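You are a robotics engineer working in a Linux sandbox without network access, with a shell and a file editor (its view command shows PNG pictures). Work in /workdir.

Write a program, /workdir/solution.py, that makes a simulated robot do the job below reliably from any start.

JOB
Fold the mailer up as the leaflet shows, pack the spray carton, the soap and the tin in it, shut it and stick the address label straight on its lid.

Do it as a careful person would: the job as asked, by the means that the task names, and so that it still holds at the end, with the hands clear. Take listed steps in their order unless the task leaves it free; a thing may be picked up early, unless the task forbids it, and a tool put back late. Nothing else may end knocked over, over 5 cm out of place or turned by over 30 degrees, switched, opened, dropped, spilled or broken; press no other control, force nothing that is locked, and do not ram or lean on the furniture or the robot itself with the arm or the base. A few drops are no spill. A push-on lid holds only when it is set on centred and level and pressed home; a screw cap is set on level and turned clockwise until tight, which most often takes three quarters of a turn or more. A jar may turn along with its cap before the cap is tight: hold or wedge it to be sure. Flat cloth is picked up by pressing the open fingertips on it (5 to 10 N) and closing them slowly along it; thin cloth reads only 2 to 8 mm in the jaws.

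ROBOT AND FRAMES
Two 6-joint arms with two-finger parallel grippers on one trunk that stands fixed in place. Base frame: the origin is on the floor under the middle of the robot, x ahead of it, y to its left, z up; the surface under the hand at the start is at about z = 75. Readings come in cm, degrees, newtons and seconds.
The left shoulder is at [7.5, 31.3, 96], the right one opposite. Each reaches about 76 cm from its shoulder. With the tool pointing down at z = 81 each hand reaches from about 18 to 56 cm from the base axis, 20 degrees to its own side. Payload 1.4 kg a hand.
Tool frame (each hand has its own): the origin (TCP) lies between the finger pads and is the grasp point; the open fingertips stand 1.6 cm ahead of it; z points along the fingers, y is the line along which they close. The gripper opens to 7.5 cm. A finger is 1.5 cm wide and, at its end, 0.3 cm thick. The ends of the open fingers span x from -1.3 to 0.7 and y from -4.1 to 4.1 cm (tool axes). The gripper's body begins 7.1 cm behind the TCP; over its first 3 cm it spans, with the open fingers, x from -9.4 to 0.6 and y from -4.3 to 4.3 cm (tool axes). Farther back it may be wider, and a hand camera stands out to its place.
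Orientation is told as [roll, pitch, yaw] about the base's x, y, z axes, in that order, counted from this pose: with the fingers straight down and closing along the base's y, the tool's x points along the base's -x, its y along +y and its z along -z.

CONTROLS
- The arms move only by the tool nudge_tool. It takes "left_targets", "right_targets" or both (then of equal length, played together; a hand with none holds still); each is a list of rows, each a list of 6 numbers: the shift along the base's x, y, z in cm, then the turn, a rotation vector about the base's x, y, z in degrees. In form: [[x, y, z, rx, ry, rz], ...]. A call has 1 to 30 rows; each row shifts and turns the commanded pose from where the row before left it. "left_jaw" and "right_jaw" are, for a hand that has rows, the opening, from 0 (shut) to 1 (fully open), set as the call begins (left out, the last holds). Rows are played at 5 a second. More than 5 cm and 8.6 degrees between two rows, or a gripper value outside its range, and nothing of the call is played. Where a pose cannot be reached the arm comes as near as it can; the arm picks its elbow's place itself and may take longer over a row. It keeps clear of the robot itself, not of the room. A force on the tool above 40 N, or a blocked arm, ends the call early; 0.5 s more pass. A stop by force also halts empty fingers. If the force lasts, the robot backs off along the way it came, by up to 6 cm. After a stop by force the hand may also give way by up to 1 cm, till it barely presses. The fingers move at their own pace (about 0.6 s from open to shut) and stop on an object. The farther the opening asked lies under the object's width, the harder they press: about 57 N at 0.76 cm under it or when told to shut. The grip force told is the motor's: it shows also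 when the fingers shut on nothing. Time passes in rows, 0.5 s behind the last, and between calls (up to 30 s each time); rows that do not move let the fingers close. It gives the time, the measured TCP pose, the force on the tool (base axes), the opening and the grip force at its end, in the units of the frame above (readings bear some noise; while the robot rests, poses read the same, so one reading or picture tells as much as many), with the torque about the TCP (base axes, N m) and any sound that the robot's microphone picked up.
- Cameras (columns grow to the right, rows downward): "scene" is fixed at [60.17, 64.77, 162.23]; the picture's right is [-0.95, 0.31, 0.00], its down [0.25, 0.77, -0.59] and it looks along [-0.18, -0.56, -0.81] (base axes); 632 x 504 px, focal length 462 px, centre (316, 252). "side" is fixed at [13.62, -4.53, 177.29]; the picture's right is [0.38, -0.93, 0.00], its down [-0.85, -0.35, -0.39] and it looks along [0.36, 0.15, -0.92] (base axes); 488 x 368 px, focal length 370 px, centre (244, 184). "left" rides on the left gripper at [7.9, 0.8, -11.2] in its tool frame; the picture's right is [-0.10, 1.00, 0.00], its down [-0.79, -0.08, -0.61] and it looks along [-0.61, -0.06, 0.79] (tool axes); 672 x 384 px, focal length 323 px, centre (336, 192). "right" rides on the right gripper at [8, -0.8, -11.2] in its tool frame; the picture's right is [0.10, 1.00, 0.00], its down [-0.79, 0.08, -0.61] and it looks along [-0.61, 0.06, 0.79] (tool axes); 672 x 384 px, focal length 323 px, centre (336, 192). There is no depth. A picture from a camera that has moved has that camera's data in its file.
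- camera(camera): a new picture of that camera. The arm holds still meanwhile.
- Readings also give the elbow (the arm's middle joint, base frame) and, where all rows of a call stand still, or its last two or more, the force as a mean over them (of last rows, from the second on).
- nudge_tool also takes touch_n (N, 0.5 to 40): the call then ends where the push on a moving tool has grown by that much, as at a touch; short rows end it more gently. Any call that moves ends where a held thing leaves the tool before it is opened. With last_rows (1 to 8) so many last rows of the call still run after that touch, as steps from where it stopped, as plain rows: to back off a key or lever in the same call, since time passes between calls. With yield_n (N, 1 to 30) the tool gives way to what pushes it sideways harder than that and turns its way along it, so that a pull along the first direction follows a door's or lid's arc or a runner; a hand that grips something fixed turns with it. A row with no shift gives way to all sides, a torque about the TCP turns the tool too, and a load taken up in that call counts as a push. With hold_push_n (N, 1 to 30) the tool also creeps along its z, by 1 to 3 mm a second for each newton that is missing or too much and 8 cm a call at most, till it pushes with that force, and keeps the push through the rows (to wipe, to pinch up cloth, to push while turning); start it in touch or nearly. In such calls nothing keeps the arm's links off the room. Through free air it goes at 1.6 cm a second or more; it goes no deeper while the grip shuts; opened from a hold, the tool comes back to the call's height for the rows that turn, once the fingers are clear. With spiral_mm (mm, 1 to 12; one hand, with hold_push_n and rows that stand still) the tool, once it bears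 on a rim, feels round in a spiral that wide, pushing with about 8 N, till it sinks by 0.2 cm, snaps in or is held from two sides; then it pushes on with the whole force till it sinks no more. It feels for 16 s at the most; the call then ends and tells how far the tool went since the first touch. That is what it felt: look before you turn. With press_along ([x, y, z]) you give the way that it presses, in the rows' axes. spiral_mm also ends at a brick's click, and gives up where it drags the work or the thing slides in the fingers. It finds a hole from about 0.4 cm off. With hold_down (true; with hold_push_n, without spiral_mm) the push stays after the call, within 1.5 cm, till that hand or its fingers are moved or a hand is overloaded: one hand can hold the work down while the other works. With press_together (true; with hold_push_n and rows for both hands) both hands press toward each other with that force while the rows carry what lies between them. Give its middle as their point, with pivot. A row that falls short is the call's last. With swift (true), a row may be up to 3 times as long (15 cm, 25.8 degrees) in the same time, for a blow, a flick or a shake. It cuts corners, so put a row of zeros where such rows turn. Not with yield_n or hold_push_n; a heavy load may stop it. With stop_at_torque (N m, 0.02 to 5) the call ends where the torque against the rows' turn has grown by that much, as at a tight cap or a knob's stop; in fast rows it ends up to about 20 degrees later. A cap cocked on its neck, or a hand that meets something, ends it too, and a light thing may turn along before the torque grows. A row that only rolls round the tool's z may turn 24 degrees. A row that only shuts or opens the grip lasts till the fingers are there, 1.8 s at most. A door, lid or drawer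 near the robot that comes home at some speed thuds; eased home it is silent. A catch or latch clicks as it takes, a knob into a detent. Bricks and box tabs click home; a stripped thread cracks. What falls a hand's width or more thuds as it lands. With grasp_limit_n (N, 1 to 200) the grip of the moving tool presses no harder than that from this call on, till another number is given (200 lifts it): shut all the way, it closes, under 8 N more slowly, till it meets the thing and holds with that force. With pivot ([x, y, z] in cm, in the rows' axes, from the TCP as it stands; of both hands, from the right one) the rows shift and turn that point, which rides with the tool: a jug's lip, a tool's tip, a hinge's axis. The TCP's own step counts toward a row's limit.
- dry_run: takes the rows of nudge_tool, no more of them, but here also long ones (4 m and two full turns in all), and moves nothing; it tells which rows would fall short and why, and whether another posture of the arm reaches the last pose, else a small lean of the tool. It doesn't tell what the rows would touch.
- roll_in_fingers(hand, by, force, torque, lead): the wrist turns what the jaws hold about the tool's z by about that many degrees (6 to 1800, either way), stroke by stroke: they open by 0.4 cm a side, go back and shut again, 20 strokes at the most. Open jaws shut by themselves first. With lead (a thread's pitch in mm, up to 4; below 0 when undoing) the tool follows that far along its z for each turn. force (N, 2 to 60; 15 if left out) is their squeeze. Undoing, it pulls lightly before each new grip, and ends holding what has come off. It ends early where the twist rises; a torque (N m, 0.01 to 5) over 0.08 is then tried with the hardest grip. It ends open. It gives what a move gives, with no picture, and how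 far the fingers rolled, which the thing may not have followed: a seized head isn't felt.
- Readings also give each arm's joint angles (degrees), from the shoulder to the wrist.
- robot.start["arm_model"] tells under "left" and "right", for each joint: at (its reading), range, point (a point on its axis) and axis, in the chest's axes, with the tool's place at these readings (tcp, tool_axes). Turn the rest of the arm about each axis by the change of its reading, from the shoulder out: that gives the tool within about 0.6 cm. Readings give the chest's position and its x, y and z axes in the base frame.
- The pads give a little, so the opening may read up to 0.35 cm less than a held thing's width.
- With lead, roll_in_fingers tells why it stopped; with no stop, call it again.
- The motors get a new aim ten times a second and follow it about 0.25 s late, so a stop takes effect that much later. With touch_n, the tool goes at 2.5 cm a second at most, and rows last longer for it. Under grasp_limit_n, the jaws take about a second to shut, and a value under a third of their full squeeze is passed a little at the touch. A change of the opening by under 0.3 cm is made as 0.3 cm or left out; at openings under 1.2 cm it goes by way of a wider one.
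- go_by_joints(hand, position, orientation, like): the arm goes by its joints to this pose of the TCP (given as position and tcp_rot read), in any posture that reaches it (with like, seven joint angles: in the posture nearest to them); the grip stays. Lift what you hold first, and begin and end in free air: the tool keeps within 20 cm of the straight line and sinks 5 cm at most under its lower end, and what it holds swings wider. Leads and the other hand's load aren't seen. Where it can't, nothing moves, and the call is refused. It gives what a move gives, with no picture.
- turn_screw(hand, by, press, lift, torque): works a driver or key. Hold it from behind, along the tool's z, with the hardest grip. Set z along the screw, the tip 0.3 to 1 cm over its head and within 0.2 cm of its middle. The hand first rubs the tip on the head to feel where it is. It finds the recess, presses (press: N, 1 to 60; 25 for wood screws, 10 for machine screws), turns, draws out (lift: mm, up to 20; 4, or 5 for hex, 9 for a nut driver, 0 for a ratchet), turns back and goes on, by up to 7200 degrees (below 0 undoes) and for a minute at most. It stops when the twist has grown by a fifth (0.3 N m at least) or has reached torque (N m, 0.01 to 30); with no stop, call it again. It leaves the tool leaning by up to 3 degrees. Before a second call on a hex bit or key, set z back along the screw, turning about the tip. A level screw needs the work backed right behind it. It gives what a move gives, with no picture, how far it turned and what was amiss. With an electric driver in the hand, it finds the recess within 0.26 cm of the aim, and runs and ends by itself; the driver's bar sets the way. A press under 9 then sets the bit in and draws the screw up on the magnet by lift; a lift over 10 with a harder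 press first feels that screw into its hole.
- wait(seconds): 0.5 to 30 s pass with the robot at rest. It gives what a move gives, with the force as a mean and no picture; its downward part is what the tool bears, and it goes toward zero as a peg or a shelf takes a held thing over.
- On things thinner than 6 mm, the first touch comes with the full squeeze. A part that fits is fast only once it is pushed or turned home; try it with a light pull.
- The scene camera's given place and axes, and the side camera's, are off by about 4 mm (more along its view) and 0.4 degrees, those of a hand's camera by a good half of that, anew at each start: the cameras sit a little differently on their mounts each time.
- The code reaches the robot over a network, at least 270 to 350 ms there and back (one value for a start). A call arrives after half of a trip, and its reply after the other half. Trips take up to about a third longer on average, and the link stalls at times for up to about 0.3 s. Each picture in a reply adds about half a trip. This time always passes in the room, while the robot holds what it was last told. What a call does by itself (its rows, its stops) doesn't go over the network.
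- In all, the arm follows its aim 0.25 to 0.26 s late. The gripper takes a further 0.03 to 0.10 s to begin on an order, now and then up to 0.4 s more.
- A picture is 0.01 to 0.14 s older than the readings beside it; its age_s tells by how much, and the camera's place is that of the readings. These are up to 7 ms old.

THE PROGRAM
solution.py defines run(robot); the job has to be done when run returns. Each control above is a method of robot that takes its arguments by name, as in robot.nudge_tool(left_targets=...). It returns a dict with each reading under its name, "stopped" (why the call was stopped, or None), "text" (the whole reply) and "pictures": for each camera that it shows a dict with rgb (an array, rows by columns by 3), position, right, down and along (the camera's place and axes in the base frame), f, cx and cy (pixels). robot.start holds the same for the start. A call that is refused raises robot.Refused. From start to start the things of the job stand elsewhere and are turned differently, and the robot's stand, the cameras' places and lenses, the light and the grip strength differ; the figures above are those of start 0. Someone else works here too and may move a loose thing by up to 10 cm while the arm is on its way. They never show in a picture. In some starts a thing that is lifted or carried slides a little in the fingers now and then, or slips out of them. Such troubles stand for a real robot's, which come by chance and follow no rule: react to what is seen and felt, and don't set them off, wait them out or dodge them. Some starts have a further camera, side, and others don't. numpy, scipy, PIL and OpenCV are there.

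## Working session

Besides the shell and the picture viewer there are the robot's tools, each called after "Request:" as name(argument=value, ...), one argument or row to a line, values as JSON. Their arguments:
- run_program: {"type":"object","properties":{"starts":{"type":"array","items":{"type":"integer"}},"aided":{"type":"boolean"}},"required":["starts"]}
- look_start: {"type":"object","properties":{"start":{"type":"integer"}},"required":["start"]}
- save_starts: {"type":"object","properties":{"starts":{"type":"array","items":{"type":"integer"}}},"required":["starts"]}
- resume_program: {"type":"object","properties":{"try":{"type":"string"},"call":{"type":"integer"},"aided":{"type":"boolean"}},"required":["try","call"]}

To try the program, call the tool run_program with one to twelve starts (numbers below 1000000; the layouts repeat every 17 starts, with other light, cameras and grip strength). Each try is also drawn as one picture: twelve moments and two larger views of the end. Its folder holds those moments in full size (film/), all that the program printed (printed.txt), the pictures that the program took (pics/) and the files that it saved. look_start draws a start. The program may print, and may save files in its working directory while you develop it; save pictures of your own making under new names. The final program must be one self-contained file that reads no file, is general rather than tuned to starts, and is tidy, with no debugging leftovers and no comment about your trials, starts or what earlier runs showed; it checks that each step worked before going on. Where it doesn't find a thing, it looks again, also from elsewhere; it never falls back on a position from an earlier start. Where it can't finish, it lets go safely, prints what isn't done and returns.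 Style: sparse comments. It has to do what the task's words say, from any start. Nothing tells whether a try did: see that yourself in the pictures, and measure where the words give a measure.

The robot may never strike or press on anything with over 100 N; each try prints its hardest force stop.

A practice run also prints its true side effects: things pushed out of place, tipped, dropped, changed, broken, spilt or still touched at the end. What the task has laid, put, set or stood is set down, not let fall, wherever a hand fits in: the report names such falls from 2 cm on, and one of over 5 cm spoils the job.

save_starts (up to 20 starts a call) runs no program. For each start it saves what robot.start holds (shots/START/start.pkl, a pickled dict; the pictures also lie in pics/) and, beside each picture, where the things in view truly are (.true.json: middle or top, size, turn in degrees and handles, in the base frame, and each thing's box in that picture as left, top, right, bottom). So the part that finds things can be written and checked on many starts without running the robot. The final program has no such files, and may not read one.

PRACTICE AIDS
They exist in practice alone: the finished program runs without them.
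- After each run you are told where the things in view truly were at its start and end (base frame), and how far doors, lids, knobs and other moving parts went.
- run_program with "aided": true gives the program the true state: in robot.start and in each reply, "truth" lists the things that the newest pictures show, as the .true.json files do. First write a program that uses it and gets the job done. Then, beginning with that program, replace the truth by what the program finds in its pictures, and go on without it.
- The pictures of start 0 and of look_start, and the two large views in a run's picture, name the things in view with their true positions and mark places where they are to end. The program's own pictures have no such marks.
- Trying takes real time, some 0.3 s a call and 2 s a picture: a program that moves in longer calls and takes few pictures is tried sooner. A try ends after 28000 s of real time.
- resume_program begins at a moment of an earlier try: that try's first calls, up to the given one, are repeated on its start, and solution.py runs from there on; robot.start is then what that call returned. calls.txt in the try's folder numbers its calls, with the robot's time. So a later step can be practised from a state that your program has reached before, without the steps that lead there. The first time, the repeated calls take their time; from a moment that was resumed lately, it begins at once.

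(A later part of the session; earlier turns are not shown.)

```bash
cd /workdir; python3 dev/o.py 86 | cut -c1-220; python3 dev/o.py 86 35 150:320 v | cut -c1-200
```

```text
### 086_start35
== survey call 0 t 0 | @45.6,-1.1,25
== clear_table call 20 t 21 | @45.6,-1.1,25
== drag call 42 t 63 | @45.6,-1.1,25
== raise_flaps 1 call 69 t 100 | @35.8,2.7,2
== raise_flaps -1 call 99 t 149 | lbear=96 linn=18 ltop=3 @35.9,2.7,2
== crease_back call 129 t 202 | rbear=96 rinn=23 rtop=3 @35.9,2.7,2
== fold_front call 156 t 253 | back=47 lbear=90 rbear=89 @40.8,2.7,2
== bar_walls call 229 t 384 | back=42 front=70 lbear=96 lfear=104 rfear=103 @42.3,2.4,2
== roll_wall -1 call 253 t 418 | back=72 front=91 lfear=94 @41.5,2.3,2
 !! 279 ['stopped in row 1 (right hand): the arm was blocked; the commanded pose is now the measured one']
 !! 284 ['stopped in row 12 (right hand): the arm was blocked; the commanded pose is now the measured one']
 !! 287 ['stopped in row 5 (right hand): the arm was blocked; the commanded pose is now the measured one']
 !! 298 ['stopped in row 1 (right hand): the force on the tool passed its limit at 40 N (the readings are from after the stop); the commanded pose is now the measured one']
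 !! 304 ['stopped in row 12 (right hand): the arm was blocked; the commanded pose is now the measured one']
 !! 308 ['stopped in row 1 (right hand): the arm was blocked (hand on something outside); the commanded pose is now the measured one']
== EXC call 316 Failed('the tabs did not click home') ['roll_wall:150', 'seat_wall:165'] | back=81 front=81 lbear=118 lfear=114 rfear=90 rinn=121 rout=90 rtop=57 @45.3,5.1,14
### 086_start37
== survey call 0 t 0 | @40.2,9.3,1
== clear_table call 20 t 23 | @40.2,9.3,1
== drag call 38 t 58 | @40.2,9.3,1
== raise_flaps 1 call 52 t 78 | @36.7,8.3,1
== raise_flaps -1 call 82 t 130 | lbear=96 linn=19 @36.7,8.3,1
== crease_back call 112 t 185 | lbear=93 rbear=96 rinn=16 rtop=2 @36.7,8.3,1
== fold_front call 139 t 239 | back=19 lbear=90 rbear=90 @34.9,7.4,2
== bar_walls call 212 t 377 | back=13 front=72 lfear=104 lid=6 rfear=103 @36.2,6.9,3
 !! 220 ["right hand out of reach, approached as far as the arm can: row 9 (row 9: the arm would meet the robot's body; short by 3.9 cm and 5.0 degrees)"]
 !! 221 ["right hand out of reach, approached as far as the arm can: row 1 (row 1: the arm would meet the robot's body; short by 1.1 cm and 2.0 degrees)"]
 !! 222 ["right hand out of reach, approached as far as the arm can: row 1 (row 1: the arm would meet the robot's body; short by 1.8 cm and 3.0 degrees)"]
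 !! 223 ["right hand out of reach, approached as far as the arm can: row 1 (row 1: the arm would meet the robot's body; short by 4.5 cm and 8.0 degrees)"]
 !! 228 ["right hand out of reach, approached as far as the arm can: row 1 (row 1: the arm would meet the robot's body; short by 4.6 cm and 9.0 degrees)"]
 !! 229 ["right hand out of reach, approached as far as the arm can: row 1 (row 1: the arm would meet the robot's body; short by 4.4 cm and 8.0 degrees)"]
 !! 232 ["right hand out of reach, approached as far as the arm can: row 1 (row 1: the arm would meet the robot's body; short by 2.2 cm and 0.0 degrees)"]
== roll_wall -1 call 237 t 408 | front=65 @31.2,5.2,10
 !! 243 ["right hand out of reach, approached as far as the arm can: row 2 (row 2: the arm would meet the robot's body; short by 0.4 cm and 2.0 degrees)"]
 !! 244 ["right hand out of reach, approached as far as the arm can: row 1 (row 1: the arm would meet the robot's body; short by 1.0 cm and 4.0 degrees)"]
 !! 245 ["right hand out of reach, approached as far as the arm can: row 1 (row 1: the arm would meet the robot's body; short by 0.6 cm and 2.0 degrees)"]
 !! 248 ["right hand out of reach, approached as far as the arm can: row 1 (row 1: the arm would meet the robot's body; short by 0.7 cm and 3.0 degrees)"]
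 !! 249 ["right hand out of reach, approached as far as the arm can: row 1 (row 1: the arm would meet the robot's body; short by 1.3 cm and 6.0 degrees)"]
 !! 251 ["right hand out of reach, approached as far as the arm can: row 1 (row 1: the arm would meet the robot's body; short by 0.7 cm and 5.0 degrees)"]
 !! 252 ["right hand out of reach, approached as far as the arm can: row 1 (row 1: the arm would meet the robot's body; short by 0.3 cm and 3.0 degrees)"]
 !! 259 ["right hand out of reach, approached as far as the arm can: row 1 (row 1: the arm would meet the robot's body; short by 1.3 cm and 6.0 degrees)"]
 !! 261 ["right hand out of reach, approached as far as the arm can: row 1 (row 1: the arm would meet the robot's body; short by 0.6 cm and 5.0 degrees)"]
 !! 262 ["right hand out of reach, approached as far as the arm can: row 1 (row 1: the arm would meet the robot's body; short by 0.3 cm and 3.0 degrees)"]
 !! 269 ["right hand out of reach, approached as far as the arm can: row 1 (row 1: the arm would meet the robot's body; short by 1.4 cm and 6.0 degrees)"]
 !! 271 ["right hand out of reach, approached as far as the arm can: row 1 (row 1: the arm would meet the robot's body; short by 0.7 cm and 5.0 degrees)"]
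 !! 272 ["right hand out of reach, approached as far as the arm can: row 1 (row 1: the arm would meet the robot's body; short by 0.4 cm and 3.0 degrees)"]
 !! 279 ["right hand out of reach, approached as far as the arm can: row 1 (row 1: the arm would meet the robot's body; short by 1.3 cm and 6.0 degrees)"]
 !! 281 ["right hand out of reach, approached as far as the arm can: row 1 (row 1: the arm would meet the robot's body; short by 0.7 cm and 5.0 degrees)"]
 !! 282 ["right hand out of reach, approached as far as the arm can: row 1 (row 1: the arm would meet the robot's body; short by 0.4 cm and 3.0 degrees)"]
 !! 289 ["right hand out of reach, approached as far as the arm can: row 1 (row 1: the arm would meet the robot's body; short by 1.3 cm and 6.0 degrees)"]
 !! 291 ["right hand out of reach, approached as far as the arm can: row 1 (row 1: the arm would meet the robot's body; short by 0.7 cm and 5.0 degrees)"]
 !! 292 ["right hand out of reach, approached as far as the arm can: row 1 (row 1: the arm would meet the robot's body; short by 0.3 cm and 3.0 degrees)"]
 !! 300 ["right hand out of reach, approached as far as the arm can: row 1 (row 1: the arm would meet the robot's body; short by 1.2 cm and 6.0 degrees)"]
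== EXC call 301 Failed('the tabs did not click home') ['roll_wall:150', 'seat_wall:165'] | @30.8,8.7,6
### 086_start39
== survey call 0 t 0 | @28.8,15.5,-24
== clear_table call 20 t 22 | @28.8,15.5,-24
== drag call 46 t 67 | @28.8,15.5,-24
== EXC call 75 Failed('the mailer would not slide') ['drag:103'] | @34.1,10.7,-3
### 086_start45
== survey call 0 t 0 | @29.4,13.3,-23
== clear_table call 20 t 22 | @29.4,13.3,-23
== drag call 47 t 75 | @29.4,13.3,-23
== raise_flaps 1 call 74 t 113 | @33.8,5.9,-2
== raise_flaps -1 call 104 t 164 | lbear=96 linn=18 ltop=2 @33.9,6.0,-2
== crease_back call 134 t 219 | lbear=94 rbear=96 rinn=20 @33.9,6.0,-2
== fold_front call 161 t 271 | back=47 lbear=90 rbear=90 @40.6,5.7,-2
== bar_walls call 234 t 404 | back=42 front=68 lbear=93 lfear=104 rfear=103 rtop=3 @41.4,5.7,-2
== EXC call 249 Unreachable('the left hand cannot reach [32 14 86]') ['bar_walls:130'] | back=82 rbear=115 @36.7,10.1,22
### 086_start35
#150 grip r 3.52 0.1 back=47
#151 L14 r [8.9 -9.6 12.2] e [-0.1 0.4 0.5] F [6 3 -1] g 3.52 |
#152 L87 l [-5.1 22.2 18] e [-0.1 0.1 0.1] F [-4 1 -2] g 4.03 |
#152 L87 r [-6.8 -21.8 18] e [0.1 -0.1 0.5] F [6 1 1] g 3.52 |
 @156 L117 at [40.9 2.9 2] err [0.1 0.2 0] 1037 0.98
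== fold_front call 156 t 253 | back=47 lbear=90 rbear=89 @40.8,2.7,2
#157 L10 l [1.3 9.4 13] e [0.1 -0.1 0.2] F [-1 1 2] g 4.03 |
 @160 L100 at [40.9 2.8 2.1] err [0.1 0.1 0.1] 665 0.91
#161 L10 l [4.9 9.4 8.2] e [-0.1 0.1 0.1] F [-6 1 0] g 4.03 |
#162 L101 l [6.3 9.4 5.5] e [-0.1 0 -0.1] F [-6 2 1] g 4.03 |
#163 grip l 0.22 34.2 @=(40.9, 2.7, 2, 0)
#164 L70 l [8.2 9.4 4.9] e [0.1 0 -0.1] F [-4 1 1] g 0.22 | @=(41.1, 2.8, 2, 19) back=45
#165 L10 r [-9.3 -5.5 9] e [0.2 0.3 0.4] F [4 3 -1] g 7.5 |
#166 L72 r [-7.4 -5.5 5.1] e [-0.1 -0.3 -0.2] F [-3 -3 1] g 7.5 |
#167 L73 r [-7.4 -5.5 5.1] e [0.8 0.1 0.2] F [-1 0 2] g 0.24 | @=(41.2, 3.0, 2, 12) back=48 front=55 lbear=91 rout=1
#167 L73 l [7.3 9.4 5.3] e [0.4 0.1 0.1] F [7 -1 -1] g 0.22 |
#168 grip r 0.24 28.7
#169 grip l 3.01 0.0 back=46
#170 L14 l [5.8 9.4 11.1] e [0.1 -0.1 0.2] F [-1 1 -2] g 3.01 |
#171 L75 r [-5.6 -5.5 5.6] e [0.3 -0.5 0.1] F [-4 -2 2] g 0.24 | @=(41.4, 2.8, 1, 11) front=82 rfear=-2 rout=2
#172 L75 r [-5.6 -5.5 3.2] e [0.5 -0.1 0.7] F [-2 0 6] g 0.24 | @=(41.5, 2.9, 1, 6) front=88 rout=3 rtop=4
 @176 L76 at [42 2.8 0.2] err [0.5 -0.1 -0.8] 572 0.59 linn:24/18 lid:-6/-0
#177 L10 l [1.5 5 1.7] e [0.2 -0.3 0.3] F [-3 2 2] g 0.0 | @=(41.5, 2.6, 2, 3) front=86 lbear=120 rout=2 rtop=3
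#178 L12 l [1.5 5 0.3] e [-0.5 -0.4 -0.5] F [2 0 19] g 0.0 | @=(41.5, 2.6, 2, 0) back=43 front=88 lbear=122 rout=1
 @182 L76 at [41.7 2.8 2] err [0.2 0.2 -0] 779 0.87 lbear:87/122
#183 L77 r [-4.4 -5.5 6.4] e [0.2 -0.3 0.2] F [3 2 -3] g 5.02 | @=(41.6, 2.5, 3, 0) back=42 front=80 lbear=121 rfear=-1 rout=0
#184 L78 r [0.1 -5.5 5.3] e [0.9 -0.3 -0.2] F [-8 -2 1] g 4.99 | front=133
#186 L79 r [-6.5 -4.5 4.4] e [0.1 0.1 0.2] F [1 1 2] g 4.99 | front=79
#187 grip r 0.26 33.3
#188 L14 l [2.1 10 9] e [-0.1 0.2 0.1] F [-1 0 -2] g 0.0 | @=(41.7, 2.5, 3, 0) front=78 lbear=96
#189 L80 r [-6.5 -4.5 4.4] e [-0.1 -0 -0.1] F [1 0 12] g 0.26 | @=(41.7, 2.4, 3, 0)
#190 L10 l [-12.5 16 10] e [0.1 0.2 0.2] F [4 -1 1] g 5.37 |
 @194 L85 at [41.7 2.6 2.5] err [0 0.2 -0.5] 1189 0.94
#195 L10 l [-11.3 13.5 3.4] e [0.1 -0 -0] F [3 1 2] g 5.37 |
#196 L86 l [-5.8 10.2 4.5] e [0.2 -0.2 0.1] F [-2 4 2] g 5.37 | @=(42.0, 2.3, 1, 0) lfear=89
#197 L87 l [-5.3 7.8 4.6] e [-0 -0.7 0.2] F [-2 2 1] g 4.18 | lfear=133
#198 L88 l [-6.4 7 4.4] e [0.4 -0.4 0.3] F [5 -4 0] g 0.66 | @=(42.1, 2.2, 1, 0) lfear=172
#199 grip l 0.64 36.5
#200 L15 l [-6.4 7 4.4] e [0.2 -0.4 0.2] F [2 -1 7] g 0.64 |
#201 L92 r [-5.5 -4.3 4.6] e [-0.2 -0.3 -0.3] F [-4 -1 0] g 4.18 |
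#202 L93 r [-6.9 -7.3 12.1] e [-0.1 -0.2 0] F [-1 1 -4] g 4.18 |
#203 L10 r [-12.5 -16 10] e [0 -0.1 0.2] F [3 2 1] g 5.39 |
 @207 L85 at [42.1 2.4 0.6] err [-0 0.2 -0.4] 1108 0.94
#208 L10 r [-11.3 -13.5 3.4] e [-0.2 0 -0.1] F [1 -1 3] g 5.39 | front=77
#209 L86 r [-5.8 -10.2 4.5] e [0.1 0.2 -0] F [-3 -4 1] g 5.39 | @=(42.2, 2.3, 1, 0) rfear=90
#210 L87 r [-5.3 -7.8 4.6] e [0.1 0.8 0.2] F [-3 -2 1] g 4.18 | rfear=131
#211 L88 r [-6.4 -7 4.4] e [0.3 0.2 0.3] F [3 0 2] g 0.64 | @=(42.3, 2.4, 2, 0) rfear=172
#212 grip r 0.62 41.8
#213 L15 r [-6.4 -7 4.4] e [0.1 0.2 0.2] F [1 0 8] g 0.62 |
#214 L92 l [-5.5 7 4.6] e [-0.3 0.3 -0.3] F [-3 2 0] g 4.22 | lfear=134
#215 L93 l [-6.9 10 12.1] e [-0.2 -0.1 0] F [2 -1 -2] g 4.22 | lfear=104
 @219 L96 at [42.3 2.5 1.9] err [-0 0.1 -0.1] 968 0.93
#220 L10 l [1 5 1.7] e [-0.3 0 -0.2] F [-3 2 1] g 0.0 |
#221 L12 l [1 5 0.3] e [-0.3 0 -0.5] F [-2 2 20] g 0.0 |
#222 L92 r [-5.5 -7 4.6] e [-0.3 -0.5 -0.4] F [-3 -1 0] g 4.2 | front=68 rfear=126
#223 L93 r [-6.9 -10 12.1] e [-0 -0.3 -0] F [0 1 -2] g 4.2 | front=70 rfear=103
#224 L14 l [1 10 9] e [0 -0 0.2] F [1 -2 -2] g 0.0 |
#225 L87 l [-5.5 22.2 18] e [0 -0.1 0.1] F [-1 0 -2] g 0.0 |
#225 L87 r [-7 -21.8 18] e [-0.2 -0.1 -0.3] F [-1 0 -1] g 4.2 |
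 @229 L97 at [42.3 2.6 1.9] err [-0 0.2 -0.1] 1230 0.92 lfear:86/104 rfear:98/103
== bar_walls call 229 t 384 | back=42 front=70 lbear=96 lfear=104 rfear=103 @42.3,2.4,2
#230 L10 r [3.2 -9.4 13.7] e [-0.2 0 -0.5] F [-6 -4 -1] g 3.92 |
 @233 L100 at [42.3 2.6 2] err [0 0.2 0] 747 0.9 lfear:86/104 rfear:98/103
#234 L10 r [5.9 -9.4 8.3] e [0 -0.3 -0] F [-8 -4 0] g 3.92 |
#235 L101 r [6.8 -9.4 5.5] e [0.1 -0.2 -0.2] F [-4 -3 0] g 3.92 |
#236 grip r 0.22 54.9 @=(42.4, 2.2, 2, 0) rbear=90
#237 L123 r [2 -9.4 4.2] e [-0 0.5 0.1] F [-1 1 14] g 0.22 | @=(41.5, 2.3, 2, 0) back=81
#238 L15 r [2 -9.4 4.2] e [-0 0.4 0.1] F [-2 -1 12] g 0.22 | back=82
#239 L128 l [-7 15 15] e [0.3 0 0.3] F [4 -2 1] g 5.61 | lfear=103
 @243 L128 at [41.5 2.5 1.5] err [0 0.2 -0.5] 903 0.97 lfear:86/103 rfear:98/103
#244 L10 l [-2.5 4 8] e [0.1 -0.3 0.1] F [0 1 3] g 5.61 |
#245 L131 l [-0.4 4 6.2] e [0.1 0.6 -0.4] F [2 -1 22] g 5.54 | front=91 lbear=97 lfear=95
#246 L104 r [2.9 -9.3 4.2] e [0.3 0.3 0.6] F [-2 -3 2] g 0.22 |
#247 grip r 3.52 0.0 back=80 front=92
#248 L105 r [0.9 -16.3 13.2] e [-0.1 0 -0] F [-5 0 -1] g 3.52 |
#249 L132 l [-0.5 4 6.2] e [0.6 0.5 -0.3] F [5 1 18] g 6.75 | back=72 front=91 lbear=95 lfear=94
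 @253 L132 at [41.5 2.5 1.5] err [-0 0.2 -0.5] 703 0.95 lfear:86/94 rfear:98/103
== roll_wall -1 call 253 t 418 | back=72 front=91 lfear=94 @41.5,2.3,2
#254 L10 r [-0.5 -26 1.2] e [0.1 0.1 0.2] F [0 1 3] g 0.0 | back=71
#255 L144 r [-0.5 -11.4 11.1] e [-0.2 -0.3 -0.2] F [1 -2 0] g 0.0 | rinn=53 rout=51 rtop=15
#256 L145 r [-0.5 -12.8 9.6] e [0.3 0.2 0.5] F [0 1 2] g 7.48 | rinn=48 rout=69 rtop=12
#257 L146 r [-0.5 -8.3 6.6] e [0.3 0.6 0.2] F [-4 -2 2] g 7.48 | front=92 rbear=91 rinn=72 rout=90 rtop=16
#258 L147 r [-0.5 -7.8 5.2] e [0.2 0.3 0.1] F [-3 -3 2] g 5.79 | rinn=97 rout=89
#259 L147 r [-0.5 -7.9 4.3] e [0.2 0.6 0.7] F [-5 -5 5] g 4.62 | rbear=96 rinn=109 rout=90 rtop=10
#260 L148 r [3 -8.2 3.6] e [-1 0.9 0.4] F [-3 0 8] g 3.85 | @=(42.4, 2.8, 7, 0) front=91 lbear=108 lfear=99 rbear=91 rfear=102 rinn=120 rtop=17
#261 L149 r [3 -9.5 3.2] e [-0.8 2 0.8] F [-3 4 4] g 3.54 | rbear=90 rfear=100 rinn=119 rtop=20
#262 grip r 3.54 6.1
#263 L156 r [3 -9.5 1.8] e [-0.4 2.1 1.7] F [-9 -2 16] g 3.56 | @=(42.5, 2.9, 7, 0) lbear=109 rbear=89 rfear=99 rinn=117 rtop=25
#264 L158 r [3 -9.5 3.5] e [-0.3 2.1 0.2] F [0 3 -2] g 3.59 | rinn=115 rtop=27
#265 grip r 2.9 49.0 lbear=110 rbear=90 rfear=97 rinn=119 rtop=29
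#266 L158 r [3 -9.5 3.5] e [-0.6 1.4 -0.3] F [-1 6 14] g 2.33 | back=72 lbear=109 rfear=94 rinn=118 rtop=38
#267 L159 r [3 -9.5 3.5] e [-1.1 1.3 -0.9] F [-3 6 22] g 2.13 | rtop=40
#268 grip r 2.11 44.5 rfear=93 rtop=41
#269 grip r 1.94 45.7 front=90 rinn=119 rtop=42
#270 grip r 1.91 44.2 rfear=92 rinn=118 rtop=43
#271 grip r 1.89 43.0 rtop=44
#272 grip r 1.87 42.9 back=73
#273 grip r 1.87 42.1 lbear=110
#274 L158 r [3 -9.5 3.5] e [-0.2 1.3 0.1] F [0 1 -2] g 1.83 | back=74 front=89 rtop=45
#275 grip r 1.83 39.6
#276 L158 r [3 -9.5 3.5] e [-0.7 0.8 -0.5] F [0 5 11] g 0.92 | @=(42.4, 2.9, 7, 0) front=88 lbear=109 rfear=90 rinn=125 rtop=52
#277 L159 r [3 -9.5 3.5] e [-1.1 0.7 -1] F [0 5 22] g 0.88 | @=(42.4, 2.8, 7, 0) back=75 lbear=110 rinn=124 rtop=54
#278 grip r 1.21 27.6 back=76 rinn=125 rtop=48
 !! 279 ['stopped in row 1 (right hand): the arm was blocked; the commanded pose is now the measured one']
#279 grip r 0.86 47.1 @=(42.6, 2.9, 6, 0) lbear=98 lfear=100 rinn=124 rtop=54
#280 grip r 1.5 19.1 @=(42.8, 2.6, 6, 0) back=77 front=86 lbear=95 rinn=123 rtop=46
#281 grip r 0.86 49.7 @=(42.8, 2.7, 6, 0) lfear=101 rinn=124 rtop=54
#282 grip r 1.45 16.2 @=(42.9, 2.6, 6, 0) back=78 lfear=100 rinn=123 rtop=47
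#283 grip r 0.84 52.3 @=(42.9, 2.7, 5, 0) rinn=124 rtop=55
 !! 284 ['stopped in row 12 (right hand): the arm was blocked; the commanded pose is now the measured one']
#284 L158 r [6.8 -5.7 3.5] e [0 0 0] F [0 -1 0] g 0.84 | @=(45.8, 5.7, 12, 3) back=80 lbear=103 lfear=104 rinn=123 rtop=57
#285 grip r 0.84 52.9
#286 L158 r [3 -9.5 3.5] e [-0.4 1 -0.9] F [4 12 6] g 0.84 | @=(43.5, 3.4, 3, 1) lbear=86 lfear=97
 !! 287 ['stopped in row 5 (right hand): the arm was blocked; the commanded pose is now the measured one']
#287 L159 r [3.1 -8.3 3.1] e [0 0 0] F [-1 1 6] g 0.81 | @=(43.4, 3.4, 4, 1) lbear=88 rinn=122 rtop=58
#288 grip r 1.17 4.8 @=(43.3, 3.1, 3, 0) front=83 rtop=53
#289 grip r 0.81 41.4 @=(43.3, 3.1, 4, 0) rtop=57
#290 grip r 1.28 1.3 @=(43.3, 3.0, 4, 0) rinn=120 rtop=54
#291 grip r 0.81 43.0 @=(43.3, 3.1, 4, 0) back=81 lfear=98 rinn=122 rtop=57
#292 grip r 1.17 4.8 @=(43.2, 3.0, 4, 0) lfear=99 rtop=54
#293 grip r 0.81 54.2 rinn=123 rtop=57
#294 L158 r [3 -9.5 3.5] e [-0.4 0.8 -0.6] F [-1 3 -3] g 0.81 | @=(43.1, 3.0, 3, 0) lfear=97 rinn=122
#295 grip r 0.81 54.3
#296 L158 r [3 -9.5 3.5] e [-0.8 0.7 -1.1] F [-2 6 13] g 0.81 | lfear=96 rtop=58
#297 L159 r [3 -9.5 3.5] e [-1.3 0.5 -1.9] F [-4 7 23] g 0.81 | @=(43.0, 3.0, 3, 0)
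 !! 298 ['stopped in row 1 (right hand): the force on the tool passed its limit at 40 N (the readings are from after the stop); the commanded pose is now the measured one']
#298 grip r 1.32 1.3 @=(43.3, 2.5, 0, 0) front=82 lfear=92 rinn=120 rtop=56
#299 grip r 0.86 32.3 @=(43.0, 2.6, 2, 0) rinn=122 rtop=58
#300 grip r 1.43 0.7 @=(43.0, 2.5, 2, 0) lfear=91 rinn=119 rtop=56
#301 grip r 0.81 55.0 @=(43.0, 2.6, 2, 0) lfear=92 rinn=122 rtop=58
#302 grip r 1.34 1.1 @=(43.0, 2.5, 2, 0) rinn=120 rtop=55
#303 grip r 0.84 31.0 @=(42.9, 2.6, 2, 0) rinn=122 rtop=58
 !! 304 ['stopped in row 12 (right hand): the arm was blocked; the commanded pose is now the measured one']
#304 L158 r [6 -6.6 2.5] e [0 0 0] F [0 0 -1] g 0.84 | @=(45.8, 5.0, 8, 4) lbear=102 lfear=102 rinn=120 rtop=60
#305 grip r 0.84 54.6
#306 L158 r [3 -9.5 3.5] e [-1 0.7 -1.9] F [3 13 3] g 0.86 | @=(43.4, 3.0, 1, 2) lbear=96 lfear=94 rinn=121 rtop=58
#307 L159 r [3 -9.5 3.5] e [-1.4 0.6 -2.3] F [4 14 11] g 0.86 |
 !! 308 ['stopped in row 1 (right hand): the arm was blocked (hand on something outside); the commanded pose is now the measured one']
#308 grip r 1.28 1.5 @=(43.3, 2.8, 1, 1) front=81 lbear=95 lfear=92 rinn=118
#309 grip r 0.86 55.0 @=(43.2, 2.8, 1, 1) rinn=120 rtop=60
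#310 grip r 1.28 1.0 @=(43.0, 2.8, 2, 1) lfear=91 rinn=119 rtop=57
#311 grip r 0.86 50.3 @=(43.0, 2.8, 1, 0) rinn=120 rtop=59
#312 grip r 1.3 1.6 @=(42.9, 2.7, 2, 0) lfear=92 rtop=55
#313 grip r 0.86 27.3 rinn=121 rtop=59
#314 grip r 1.3 1.3 rinn=119 rtop=56
#315 L164 r [3 -9.5 3.5] e [3.6 3.9 -0.3] F [-4 -6 0] g 1.43 | @=(45.2, 5.0, 14, 3) lbear=119 lfear=114 rinn=121 rtop=57
#316 grip r 1.34 27.8 @=(45.3, 5.1, 14, 3) lbear=118
== EXC call 316 Failed('the tabs did not click home') ['roll_wall:150', 'seat_wall:165'] | back=81 front=81 lbear=118 lfear=114 rfear=90 rinn=121 rout=90 rtop=57 @45.3,5.1,14
```

```bash
cd /workdir; grep -n "def " dev/job.py | head -60; grep -l "click" runs/0[2-7]*/printed.txt runs/0[2-7]*/*.txt 2>/dev/null | sort -u | head -40
```

```text
4:def now(g,k,d=0): return g.T[k]['now'] if k in g.T else d
5:def torque(a,length,rest=None):
7:def park(g,*sides,z=18):
9:def press(g,h,p,R,F=18,jaw=0,z=10):
11:def leave(g,h,d=7):
13:def place(g,target,V=14):
19:    def at(s,t):
26:    def __init__(s,u,v,L,length):
28:    def at(s,a,r,tilt,along=0,across=0,off=0,down=0):
31:    def lift(s,g,P=8.5):
42:    def push(s,a,r): return torque(a,s.length)/r
43:def flaps(g,sg):
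58:def ear_pose(sg,a,F=O,back=0,e=97,du=None):
61:def grip_ear(g,sg,a,force,du=None):
65:def ear_force(a,T,down):
68:def back_wall(g,sg):
75:def front_wall(g,sg):
77:    def pad(p,du,out,F=O,G=G): R=tool(90*sg,du,sg*out); return A(*p)+R[:,1]*G/2*-sg,R,F
88:    def P(a,r,out,du,f=1,along=0):
96:def on_wall(sg,n,v,r=4.3,F=O,out=30):
98:def hold_base(g,sg,u=1.5,v=5):
102:def front_ear(g,sg):
104:    def P(n,v,G=5.4,r=4.3,F=O): return on_wall(sg,n-G/2,v,r,F,34)
109:def let_go(g,sg,ear=True):
112:def panel(a1,a2,a3,s):
115:def roll(g,sg):
117:    def P(vz,out,G=0,F=(0,0),U=-.5,du=25):
119:    def E(a,out,deep=2): return P(panel(*a,6.6)+A(.6,0)-deep*A(sd(out-14),cd(out-14)),out)
120:    def top(z,F=0,G=0): return P((9.5 if not G else 10.1-G,z),0,G,(0,-F),3,45)
130:def seat(g,sg):
132:    def top(z,down=0,out=0): return A(3,sg*9.5,z),tool(0,45),A(0,sg*out,-down)
133:    def show():
144:def unbar(g,sg):
146:def settle(g,target):
152:def off_wall(g,sg):
154:def test_roll(g,sg):
156:def front(g,sg):
159:def on_ear(sg,a,du,down=0,back=0):
161:def take_ear(g,sg,a,du,force=40):
164:def back_up(g,sg):
170:def shove(g,sg,x):
173:def bars(g,sg):
176:    def P(u,z,F=O): return A(u,-sg*4,z-.45),R,F
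184:def pack(g,name):
196:def hold_lid(g,sg):
199:def drop_lid(g,sg):
201:def wing(g,sg,r=4.2):
203:    def P(a,G=4.7,k=1,r=r):
211:def on_lid(lid,tuck,s,v,off=.2):
214:def hold_front(g,sg):
217:def drop_front(g,sg):
219:def crease_tuck(g,sg,back=45):
221:    def P(lid,tuck,k=1,off=0):
230:def shut(g,sg,r=4.2,T=120):
232:    def P(lid,t,G,du=0,F=0):
234:    def pressing(lid,F=0,off=.2): return on_lid(lid,0,-3,-6*sg,off),tool(sg*90,0,sg*35),spin(Y,-lid)@X*-F
242:    def top(du,G,off): R=tool(-sg*90,du,-sg*35); return on_lid(66,0,-3.5,v,off)-R[:,1]*sg*G/2,R
246:def eye(g,h,target,direction,dist,yaw=0):
250:def take_label(g,rel=0,du=62,side=1):
257:def stick(g,rel=0,du=68,side=1):
runs/060_start3/o.txt
runs/063_start3/o.txt
runs/068_start3/o.txt
runs/069_start3/o.txt
```

```bash
cd /workdir; sed -n 112,183p dev/job.py; for r in 060 063 068 069; do echo "## $r"; grep -n "click" runs/${r}_start3/o.txt | head -3 | cut -c1-150; done
```

```text
def panel(a1,a2,a3,s):
    d=lambda a:A(cd(a),sd(a)); t=a1+a2+a3
    return A(9.83,.15)+6.9*d(a1)+.68*d(a1+a2)+s*d(t)+.2*d(t-90)
def roll(g,sg):
    h,o=H[sg],H[-sg]
    def P(vz,out,G=0,F=(0,0),U=-.5,du=25):
        R=tool(0,du,-sg*out); return A(U,sg*vz[0],vz[1])+R[:,1]*sg*G/2,R,A(0,sg*F[0],F[1])
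    def E(a,out,deep=2): return P(panel(*a,6.6)+A(.6,0)-deep*A(sd(out-14),cd(out-14)),out)
    def top(z,F=0,G=0): return P((9.5 if not G else 10.1-G,z),0,G,(0,-F),3,45)
    g.go(h,P((26,9),30),P((26,1.2),38),jaw=0,step=3,turn=8,free=True,say=False)
    g.go(h,P((23.2,.7),38),E((13,6,22),38),E((30,12,26),32),P(panel(45,16,30,4.7),25),P(panel(60,25,32,4.7),20),step=1.2)
    g.go(h,P(panel(68,14,52,4.9),20,7.5),jaw=7.5,step=.6,grasp_limit_n=200)
    g.go(h,P((6,9.6),17,7.5,(-1,-1)),P((4.7,7.6),15,7.5,(0,-2)),step=1)
    g.go(h,P((4.9,5.6),8,5.8,(0,-2)),jaw=5.8,step=.5)
    g.go(h,P((5.6,4.4),3,4.6,(0,-2)),jaw=4.6,step=.5)
    g.go(h,top(3.6,1,3.8),jaw=3.8,step=.8,turn=5)
    g.go(h,top(3.2),jaw=0,step=.3,grasp_limit_n=7,still=3); g.grip(h,0,7); g.heard=''
    seat(g,sg)
def seat(g,sg):
    h=H[sg]; g.arm[h].touch=A(.5,0,-8.7); g.heard=''
    def top(z,down=0,out=0): return A(3,sg*9.5,z),tool(0,45),A(0,sg*out,-down)
    def show():
        a=[now(g,S[sg]+k) for k in('owa','wto','iwa')]; g.say('    ',a,panel(*a,7)-.2*A(cd(sum(a)-90),sd(sum(a)-90)),now(g,'fwa'),now(g,'bwa'),g.last[h+'_grip_force'])
    g.go(h,top(1.8,3),step=.5,still=1); z=g.tip(h)[2]
    for i in range(4):
        g.go(h,top(z,2),still=1); g.grip(h,0); show()
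        g.go(h,top(z,20,4),still=1); F=np.clip(20+27-g.last[h+'_wrist_force'][2],15,32); g.go(h,top(z,F,4),still=1)
        for j in range(3):
            home='click' in g.heard; g.grip(h,1.3); show(); g.grip(h,0); show()
            if home: break
        if 'click' in g.heard: break
    g.grip(h,1.3); g.go(h,top(z,8)); g.grip(h,0,30); g.arm[h].touch=O
def unbar(g,sg):
    o=H[-sg]; p,R=g.aim(o); g.go(o,p,p+A(-.3,0,1.5),p+A(-4,0,4),(A(-6,-sg*10,14),tool(-sg*70,10,sg*35)),(A(-7,-sg*15,15),tool(0,20,sg*30)),step=3,turn=8,say=False); g.reframe()
def settle(g,target):
    g.reframe(); a0=np.degrees(np.arctan2(g.B[1,0],g.B[0,0])); d=g.B.T@(A(*target,75)-g.c); P={s:g.tip(H[s]) for s in H}
    g.play({H[s]:[(rz(-a0*t)@P[s]+d*t,rz(-a0*t)@tool(0,45),-2*Z) for t in(0,.25,.5,.75,1)] for s in H},step=1,turn=3,still=1)
    c,B=g.c+g.B@d,np.eye(3); g.c,g.B=c,B
    g.play({H[s]:[g.aim(H[s])[0]] for s in H},jaw=2.6,still=2,grasp_limit_n=200)
    g.play({H[s]:[g.aim(H[s])[0]+A(-2,0,3),(g.aim(H[s])[0]+A(-4,0,8),tool(0,35)),(A(-5,s*14,13),tool(0,20))] for s in H}); g.reframe()
def off_wall(g,sg):
    h=H[sg]; p,R=g.aim(h); g.go(h,p+.5*Z,say=False); g.grip(h,3.5); g.go(h,(p+A(-2.5,0,7),tool(0,35)),(p+A(-7,sg*3,11),tool(0,20)))
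def test_roll(g,sg):
    g.reframe(); hold_base(g,-sg,0,7); roll(g,sg); leave(g,H[-sg],10); park(g,1,-1)
def front(g,sg):
    front_wall(g,sg); front_ear(g,sg); g.go(H[sg],(g.aim(H[sg])[0],None,-10*Z)); let_go(g,-sg)
    front_ear(g,-sg); g.go(H[-sg],(g.aim(H[-sg])[0],None,-10*Z)); let_go(g,sg); g.reframe(); hold_base(g,sg,1,5); let_go(g,-sg); leave(g,H[sg],10); g.look(H[sg]); park(g,1,-1)
def on_ear(sg,a,du,down=0,back=0):
    R=tool(0,du); return A(5.64,sg*9.4,.15)+spin(Y,-a)@A(4.4,0,3.2)-R[:,2]*back,R,-down*Z
def take_ear(g,sg,a,du,force=40):
    h=H[sg]; g.go(h,on_ear(sg,a,du+3,back=8),on_ear(sg,a,du+1,back=3),jaw=4,step=4,turn=8,free=True,say=False)
    g.go(h,on_ear(sg,a,du),free=True,step=1.5); return g.grip(h,0,force)
def back_up(g,sg):
    h,o=H[sg],H[-sg]; g.reframe()
    take_ear(g,-sg,0,2); g.go(o,*[on_ear(-sg,a,a+2,4) for a in(10,20,30,40,50)],turn=5,still=1)
    g.reframe(); g.state.update(bwa=48); take_ear(g,sg,48,6)
    g.grip(o,4); g.go(o,on_ear(-sg,50,50,back=4),(A(-3,-sg*14,14),tool(0,30,sg*10)),say=False)
    g.go(h,*[on_ear(sg,a,a-42,F) for a,F in((58,4),(70,5),(82,7),(90,10),(96,12))],turn=5,still=1); g.reframe()
def shove(g,sg,x):
    h=H[sg]; p,R=g.aim(h); d=g.B.T@A(x-g.c[0],0,0)
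    g.go(h,(p,R,-5*Z),(p+d,R,-5*Z+2*unit(d)),(p+d,R,-12*Z),step=.7,still=1); g.reframe()
def bars(g,sg):
    h,o=H[sg],H[-sg]; g.state.update(bwa=90)
    R=tool(-sg*90,0,sg*45)
    def P(u,z,F=O): return A(u,-sg*4,z-.45),R,F
    g.go(o,(A(-7,-sg*15,15),tool(0,20,sg*30)),(A(-5,-sg*10,14),tool(-sg*70,10,sg*35)),jaw=5.6,step=3,turn=8,say=False)
    a=now(g,'fwa'); g.reframe(); c=-5.64+2.6*sd(a)-6.56*cd(a); z=.15+6.56*sd(a)+2.6*cd(a); u=c+2.9
    g.go(o,P(u,11),P(u,z+1.2),step=3,turn=8,free=True)
    g.go(o,P(u,z+.1),P(u,z,A(1,0,-4)),P(u+.8,z-.1,A(3,0,-6)),P(-.3,6.7,A(2,0,-10)),P(-.4,6.7,-22*Z),step=.4,still=1); g.state.update(fwa=90)
    p=g.aim(h)[0]; g.go(h,p,step=.7); g.grip(h,3); g.go(h,p+A(-2,0,5),(p+A(-2,sg*7,9),tool(0,20,-sg*20))); g.look(o)
    g.go(o,P(-.5,6.7,A(-2.5,0,-20)),jaw=6.8,still=2); g.reframe(); g.state.update(fwa=86,bwa=86)
ITEMS={'spray carton':(1,3.4,(3,3),10,17),'tin':(1,4.6,(-1.7,2.6),20,0),'soap':(-1,4.6,(-.3,-5.5),26,13)}
## 060
4:   !! 143 ['heard: click, click']
## 063
2:   !! 124 ['heard: click, click']
## 068
49:   !! 167 ['heard: click, click']
## 069
29:   !! 127 ['heard: click, click']
84:   !! 162 ['heard: click, click']
```

```bash
cd /workdir; cut -c1-200 runs/068_start3/o.txt | sed 's/  */ /g' | head -70
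```

```text
== seat [1] after call 143
#144 l [3. 9.5 1.8] e [ 0. -0.1 -0. ] F [-4 1 10] g 1.16 | @=(38.6, 5.5, 75.1, 5, 0) bwa=82 fwa=89 lbea=90 lfea=90 liwa=122 lowa=90 lwto=54 rbea=90 rfea=90 riwa=108 rlwi=1 rowa=90 rwto=72
 [90.4, 54.0, 122.4] [8.84 0.46] 88.9 82.5 8.6
#145 grip l 0.87 41.2 @=(38.6, 5.5, 75.2, 5, 0) liwa=121 lwto=59
 [90.4, 58.6, 121.0] [9.2 0.4] 88.9 82.5 41.2
 !! 146 ["left hand out of reach, approached as far as the arm can: row 8 (row 8: the arm would meet the robot's body; short by 1.5 cm and 3.0 degrees)"]
#146 l [ 2.5 10.2 1.1] e [-0. -0. -0.] F [-3 -7 25] g 0.87 | liwa=120 lwto=60
#147 grip l 1.25 0.0 @=(38.6, 5.5, 75.1, 5, 0) liwa=107 lwto=70
 [89.8, 69.7, 107.4] [8.84 0.3 ] 88.9 82.5 0.0
 !! 148 ["left hand out of reach, approached as far as the arm can: row 2 (row 2: the arm would meet the robot's body; short by 0.5 cm and 1.0 degrees)"]
#148 l [ 2.6 10.1 1.3] e [-0. -0. -0.] F [-5 -9 22] g 1.25 | @=(38.6, 5.6, 75.1, 5, 0) liwa=108
 [89.8, 69.7, 107.5] [8.85 0.3 ] 88.9 82.5 0.2
#149 grip l 0.93 37.9 @=(38.7, 5.6, 75.2, 5, 0) liwa=110
 [89.9, 69.9, 110.2] [9.2 0.28] 88.9 82.5 37.9
 !! 150 ["left hand out of reach, approached as far as the arm can: row 1 (row 1: the arm would meet the robot's body; short by 0.7 cm and 2.0 degrees)"]
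#150 l [ 2.6 10.2 1.3] e [-0. -0. -0.] F [-2 -9 20] g 0.9 | 
#151 grip l 1.25 0.1 @=(38.7, 5.6, 75.1, 5, 0) liwa=109 lwto=69
 [89.9, 69.4, 109.3] [9.03 0.29] 88.9 82.5 0.1
 !! 152 ["left hand out of reach, approached as far as the arm can: row 1 (row 1: the arm would meet the robot's body; short by 0.6 cm and 2.0 degrees)"]
#152 l [ 2.6 10.1 1.3] e [-0. -0. -0.] F [-3 -8 22] g 1.28 | 
 [89.9, 69.4, 109.3] [9.03 0.29] 88.9 82.5 0.0
#153 grip l 0.9 39.0 @=(38.7, 5.6, 75.2, 5, 0) liwa=110 lwto=70
 [89.9, 70.4, 109.7] [9.2 0.28] 88.9 82.5 39.0
 !! 154 ["left hand out of reach, approached as far as the arm can: row 1 (row 1: the arm would meet the robot's body; short by 0.6 cm and 2.0 degrees)"]
#154 l [ 2.6 10.2 1.3] e [-0. -0. -0.] F [ 0 -11 20] g 0.9 | @=(38.7, 5.7, 75.2, 5, 0) lwto=71
#155 grip l 1.28 0.0 @=(38.7, 5.7, 75.1, 5, 0) liwa=109 lwto=69
 [89.9, 69.4, 109.3] [9.03 0.29] 88.9 82.5 0.0
 !! 156 ["left hand out of reach, approached as far as the arm can: row 1 (row 1: the arm would meet the robot's body; short by 0.5 cm and 2.0 degrees)"]
#156 l [ 2.6 10.2 1.2] e [-0. -0. -0.] F [-1 -7 20] g 1.28 | 
 [89.9, 69.4, 109.3] [9.03 0.29] 88.9 82.5 0.1
#157 grip l 0.99 40.1 @=(38.7, 5.7, 75.2, 5, 0) liwa=110
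 [89.9, 69.4, 109.6] [9.07 0.29] 88.9 82.5 40.1
 !! 158 ["left hand out of reach, approached as far as the arm can: row 1 (row 1: the arm would meet the robot's body; short by 0.6 cm and 2.0 degrees)"]
#158 l [ 2.6 10.3 1.3] e [-0. -0. -0.] F [-2 -8 20] g 0.93 | lwto=70
#159 grip l 1.28 0.1 liwa=109 lwto=69
 [89.9, 69.4, 109.4] [9.05 0.29] 88.9 82.5 0.1
#160 grip l 0.93 39.5 liwa=110 lwto=70
#161 grip l 1.28 0.1 liwa=109 lwto=69 rwto=73
 [89.9, 69.4, 109.3] [9.03 0.29] 88.9 82.5 0.1
 !! 162 ["left hand out of reach, approached as far as the arm can: row 1 (row 1: the arm would meet the robot's body; short by 0.4 cm and 1.0 degrees)"]
#162 l [ 2.7 10.3 1.3] e [-0. -0. -0.] F [-2 -6 21] g 1.28 | 
#163 grip l 1.04 28.5 
== seat [-1] after call 163
#164 r [ 3. -9.5 1.8] e [0.2 0.4 0.7] F [-1 2 12] g 0.87 | @=(38.7, 5.8, 75.2, 6, 0) liwa=110
 [89.9, 72.7, 107.5] [9.21 0.25] 88.9 82.5 31.9
#165 grip r 0.84 57.0 
 [89.9, 72.7, 107.5] [9.21 0.25] 88.9 82.5 57.0
#166 r [ 3. -9.5 1.8] e [-0.6 -0.2 -0.6] F [-1 12 33] g 0.84 | liwa=109 lwto=71 riwa=107
 !! 167 ['heard: click, click']
#167 grip r 1.16 0.2 @=(38.7, 5.8, 75.1, 6, 0) rbea=89 riwa=97 rwto=82
 [89.5, 82.0, 97.3] [9.07 0.15] 88.9 82.5 0.2
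#168 grip r 0.87 40.5 rbea=90 riwa=96 rwto=85
#169 grip r 1.19 0.1 rbea=89 riwa=91 rwto=88
 [89.5, 88.1, 91.3] [9.08 0.08] 88.9 82.5 0.1
#170 r [ 3. -9.5 2.2] e [0.4 0.5 0.3] F [ 0 -1 5] g 1.28 | lwto=72 rbea=90 rwto=89
#171 grip r 0.9 32.1 liwa=108
 pic scene @=(38.7, 5.8, 75.2, 6, 0)
```

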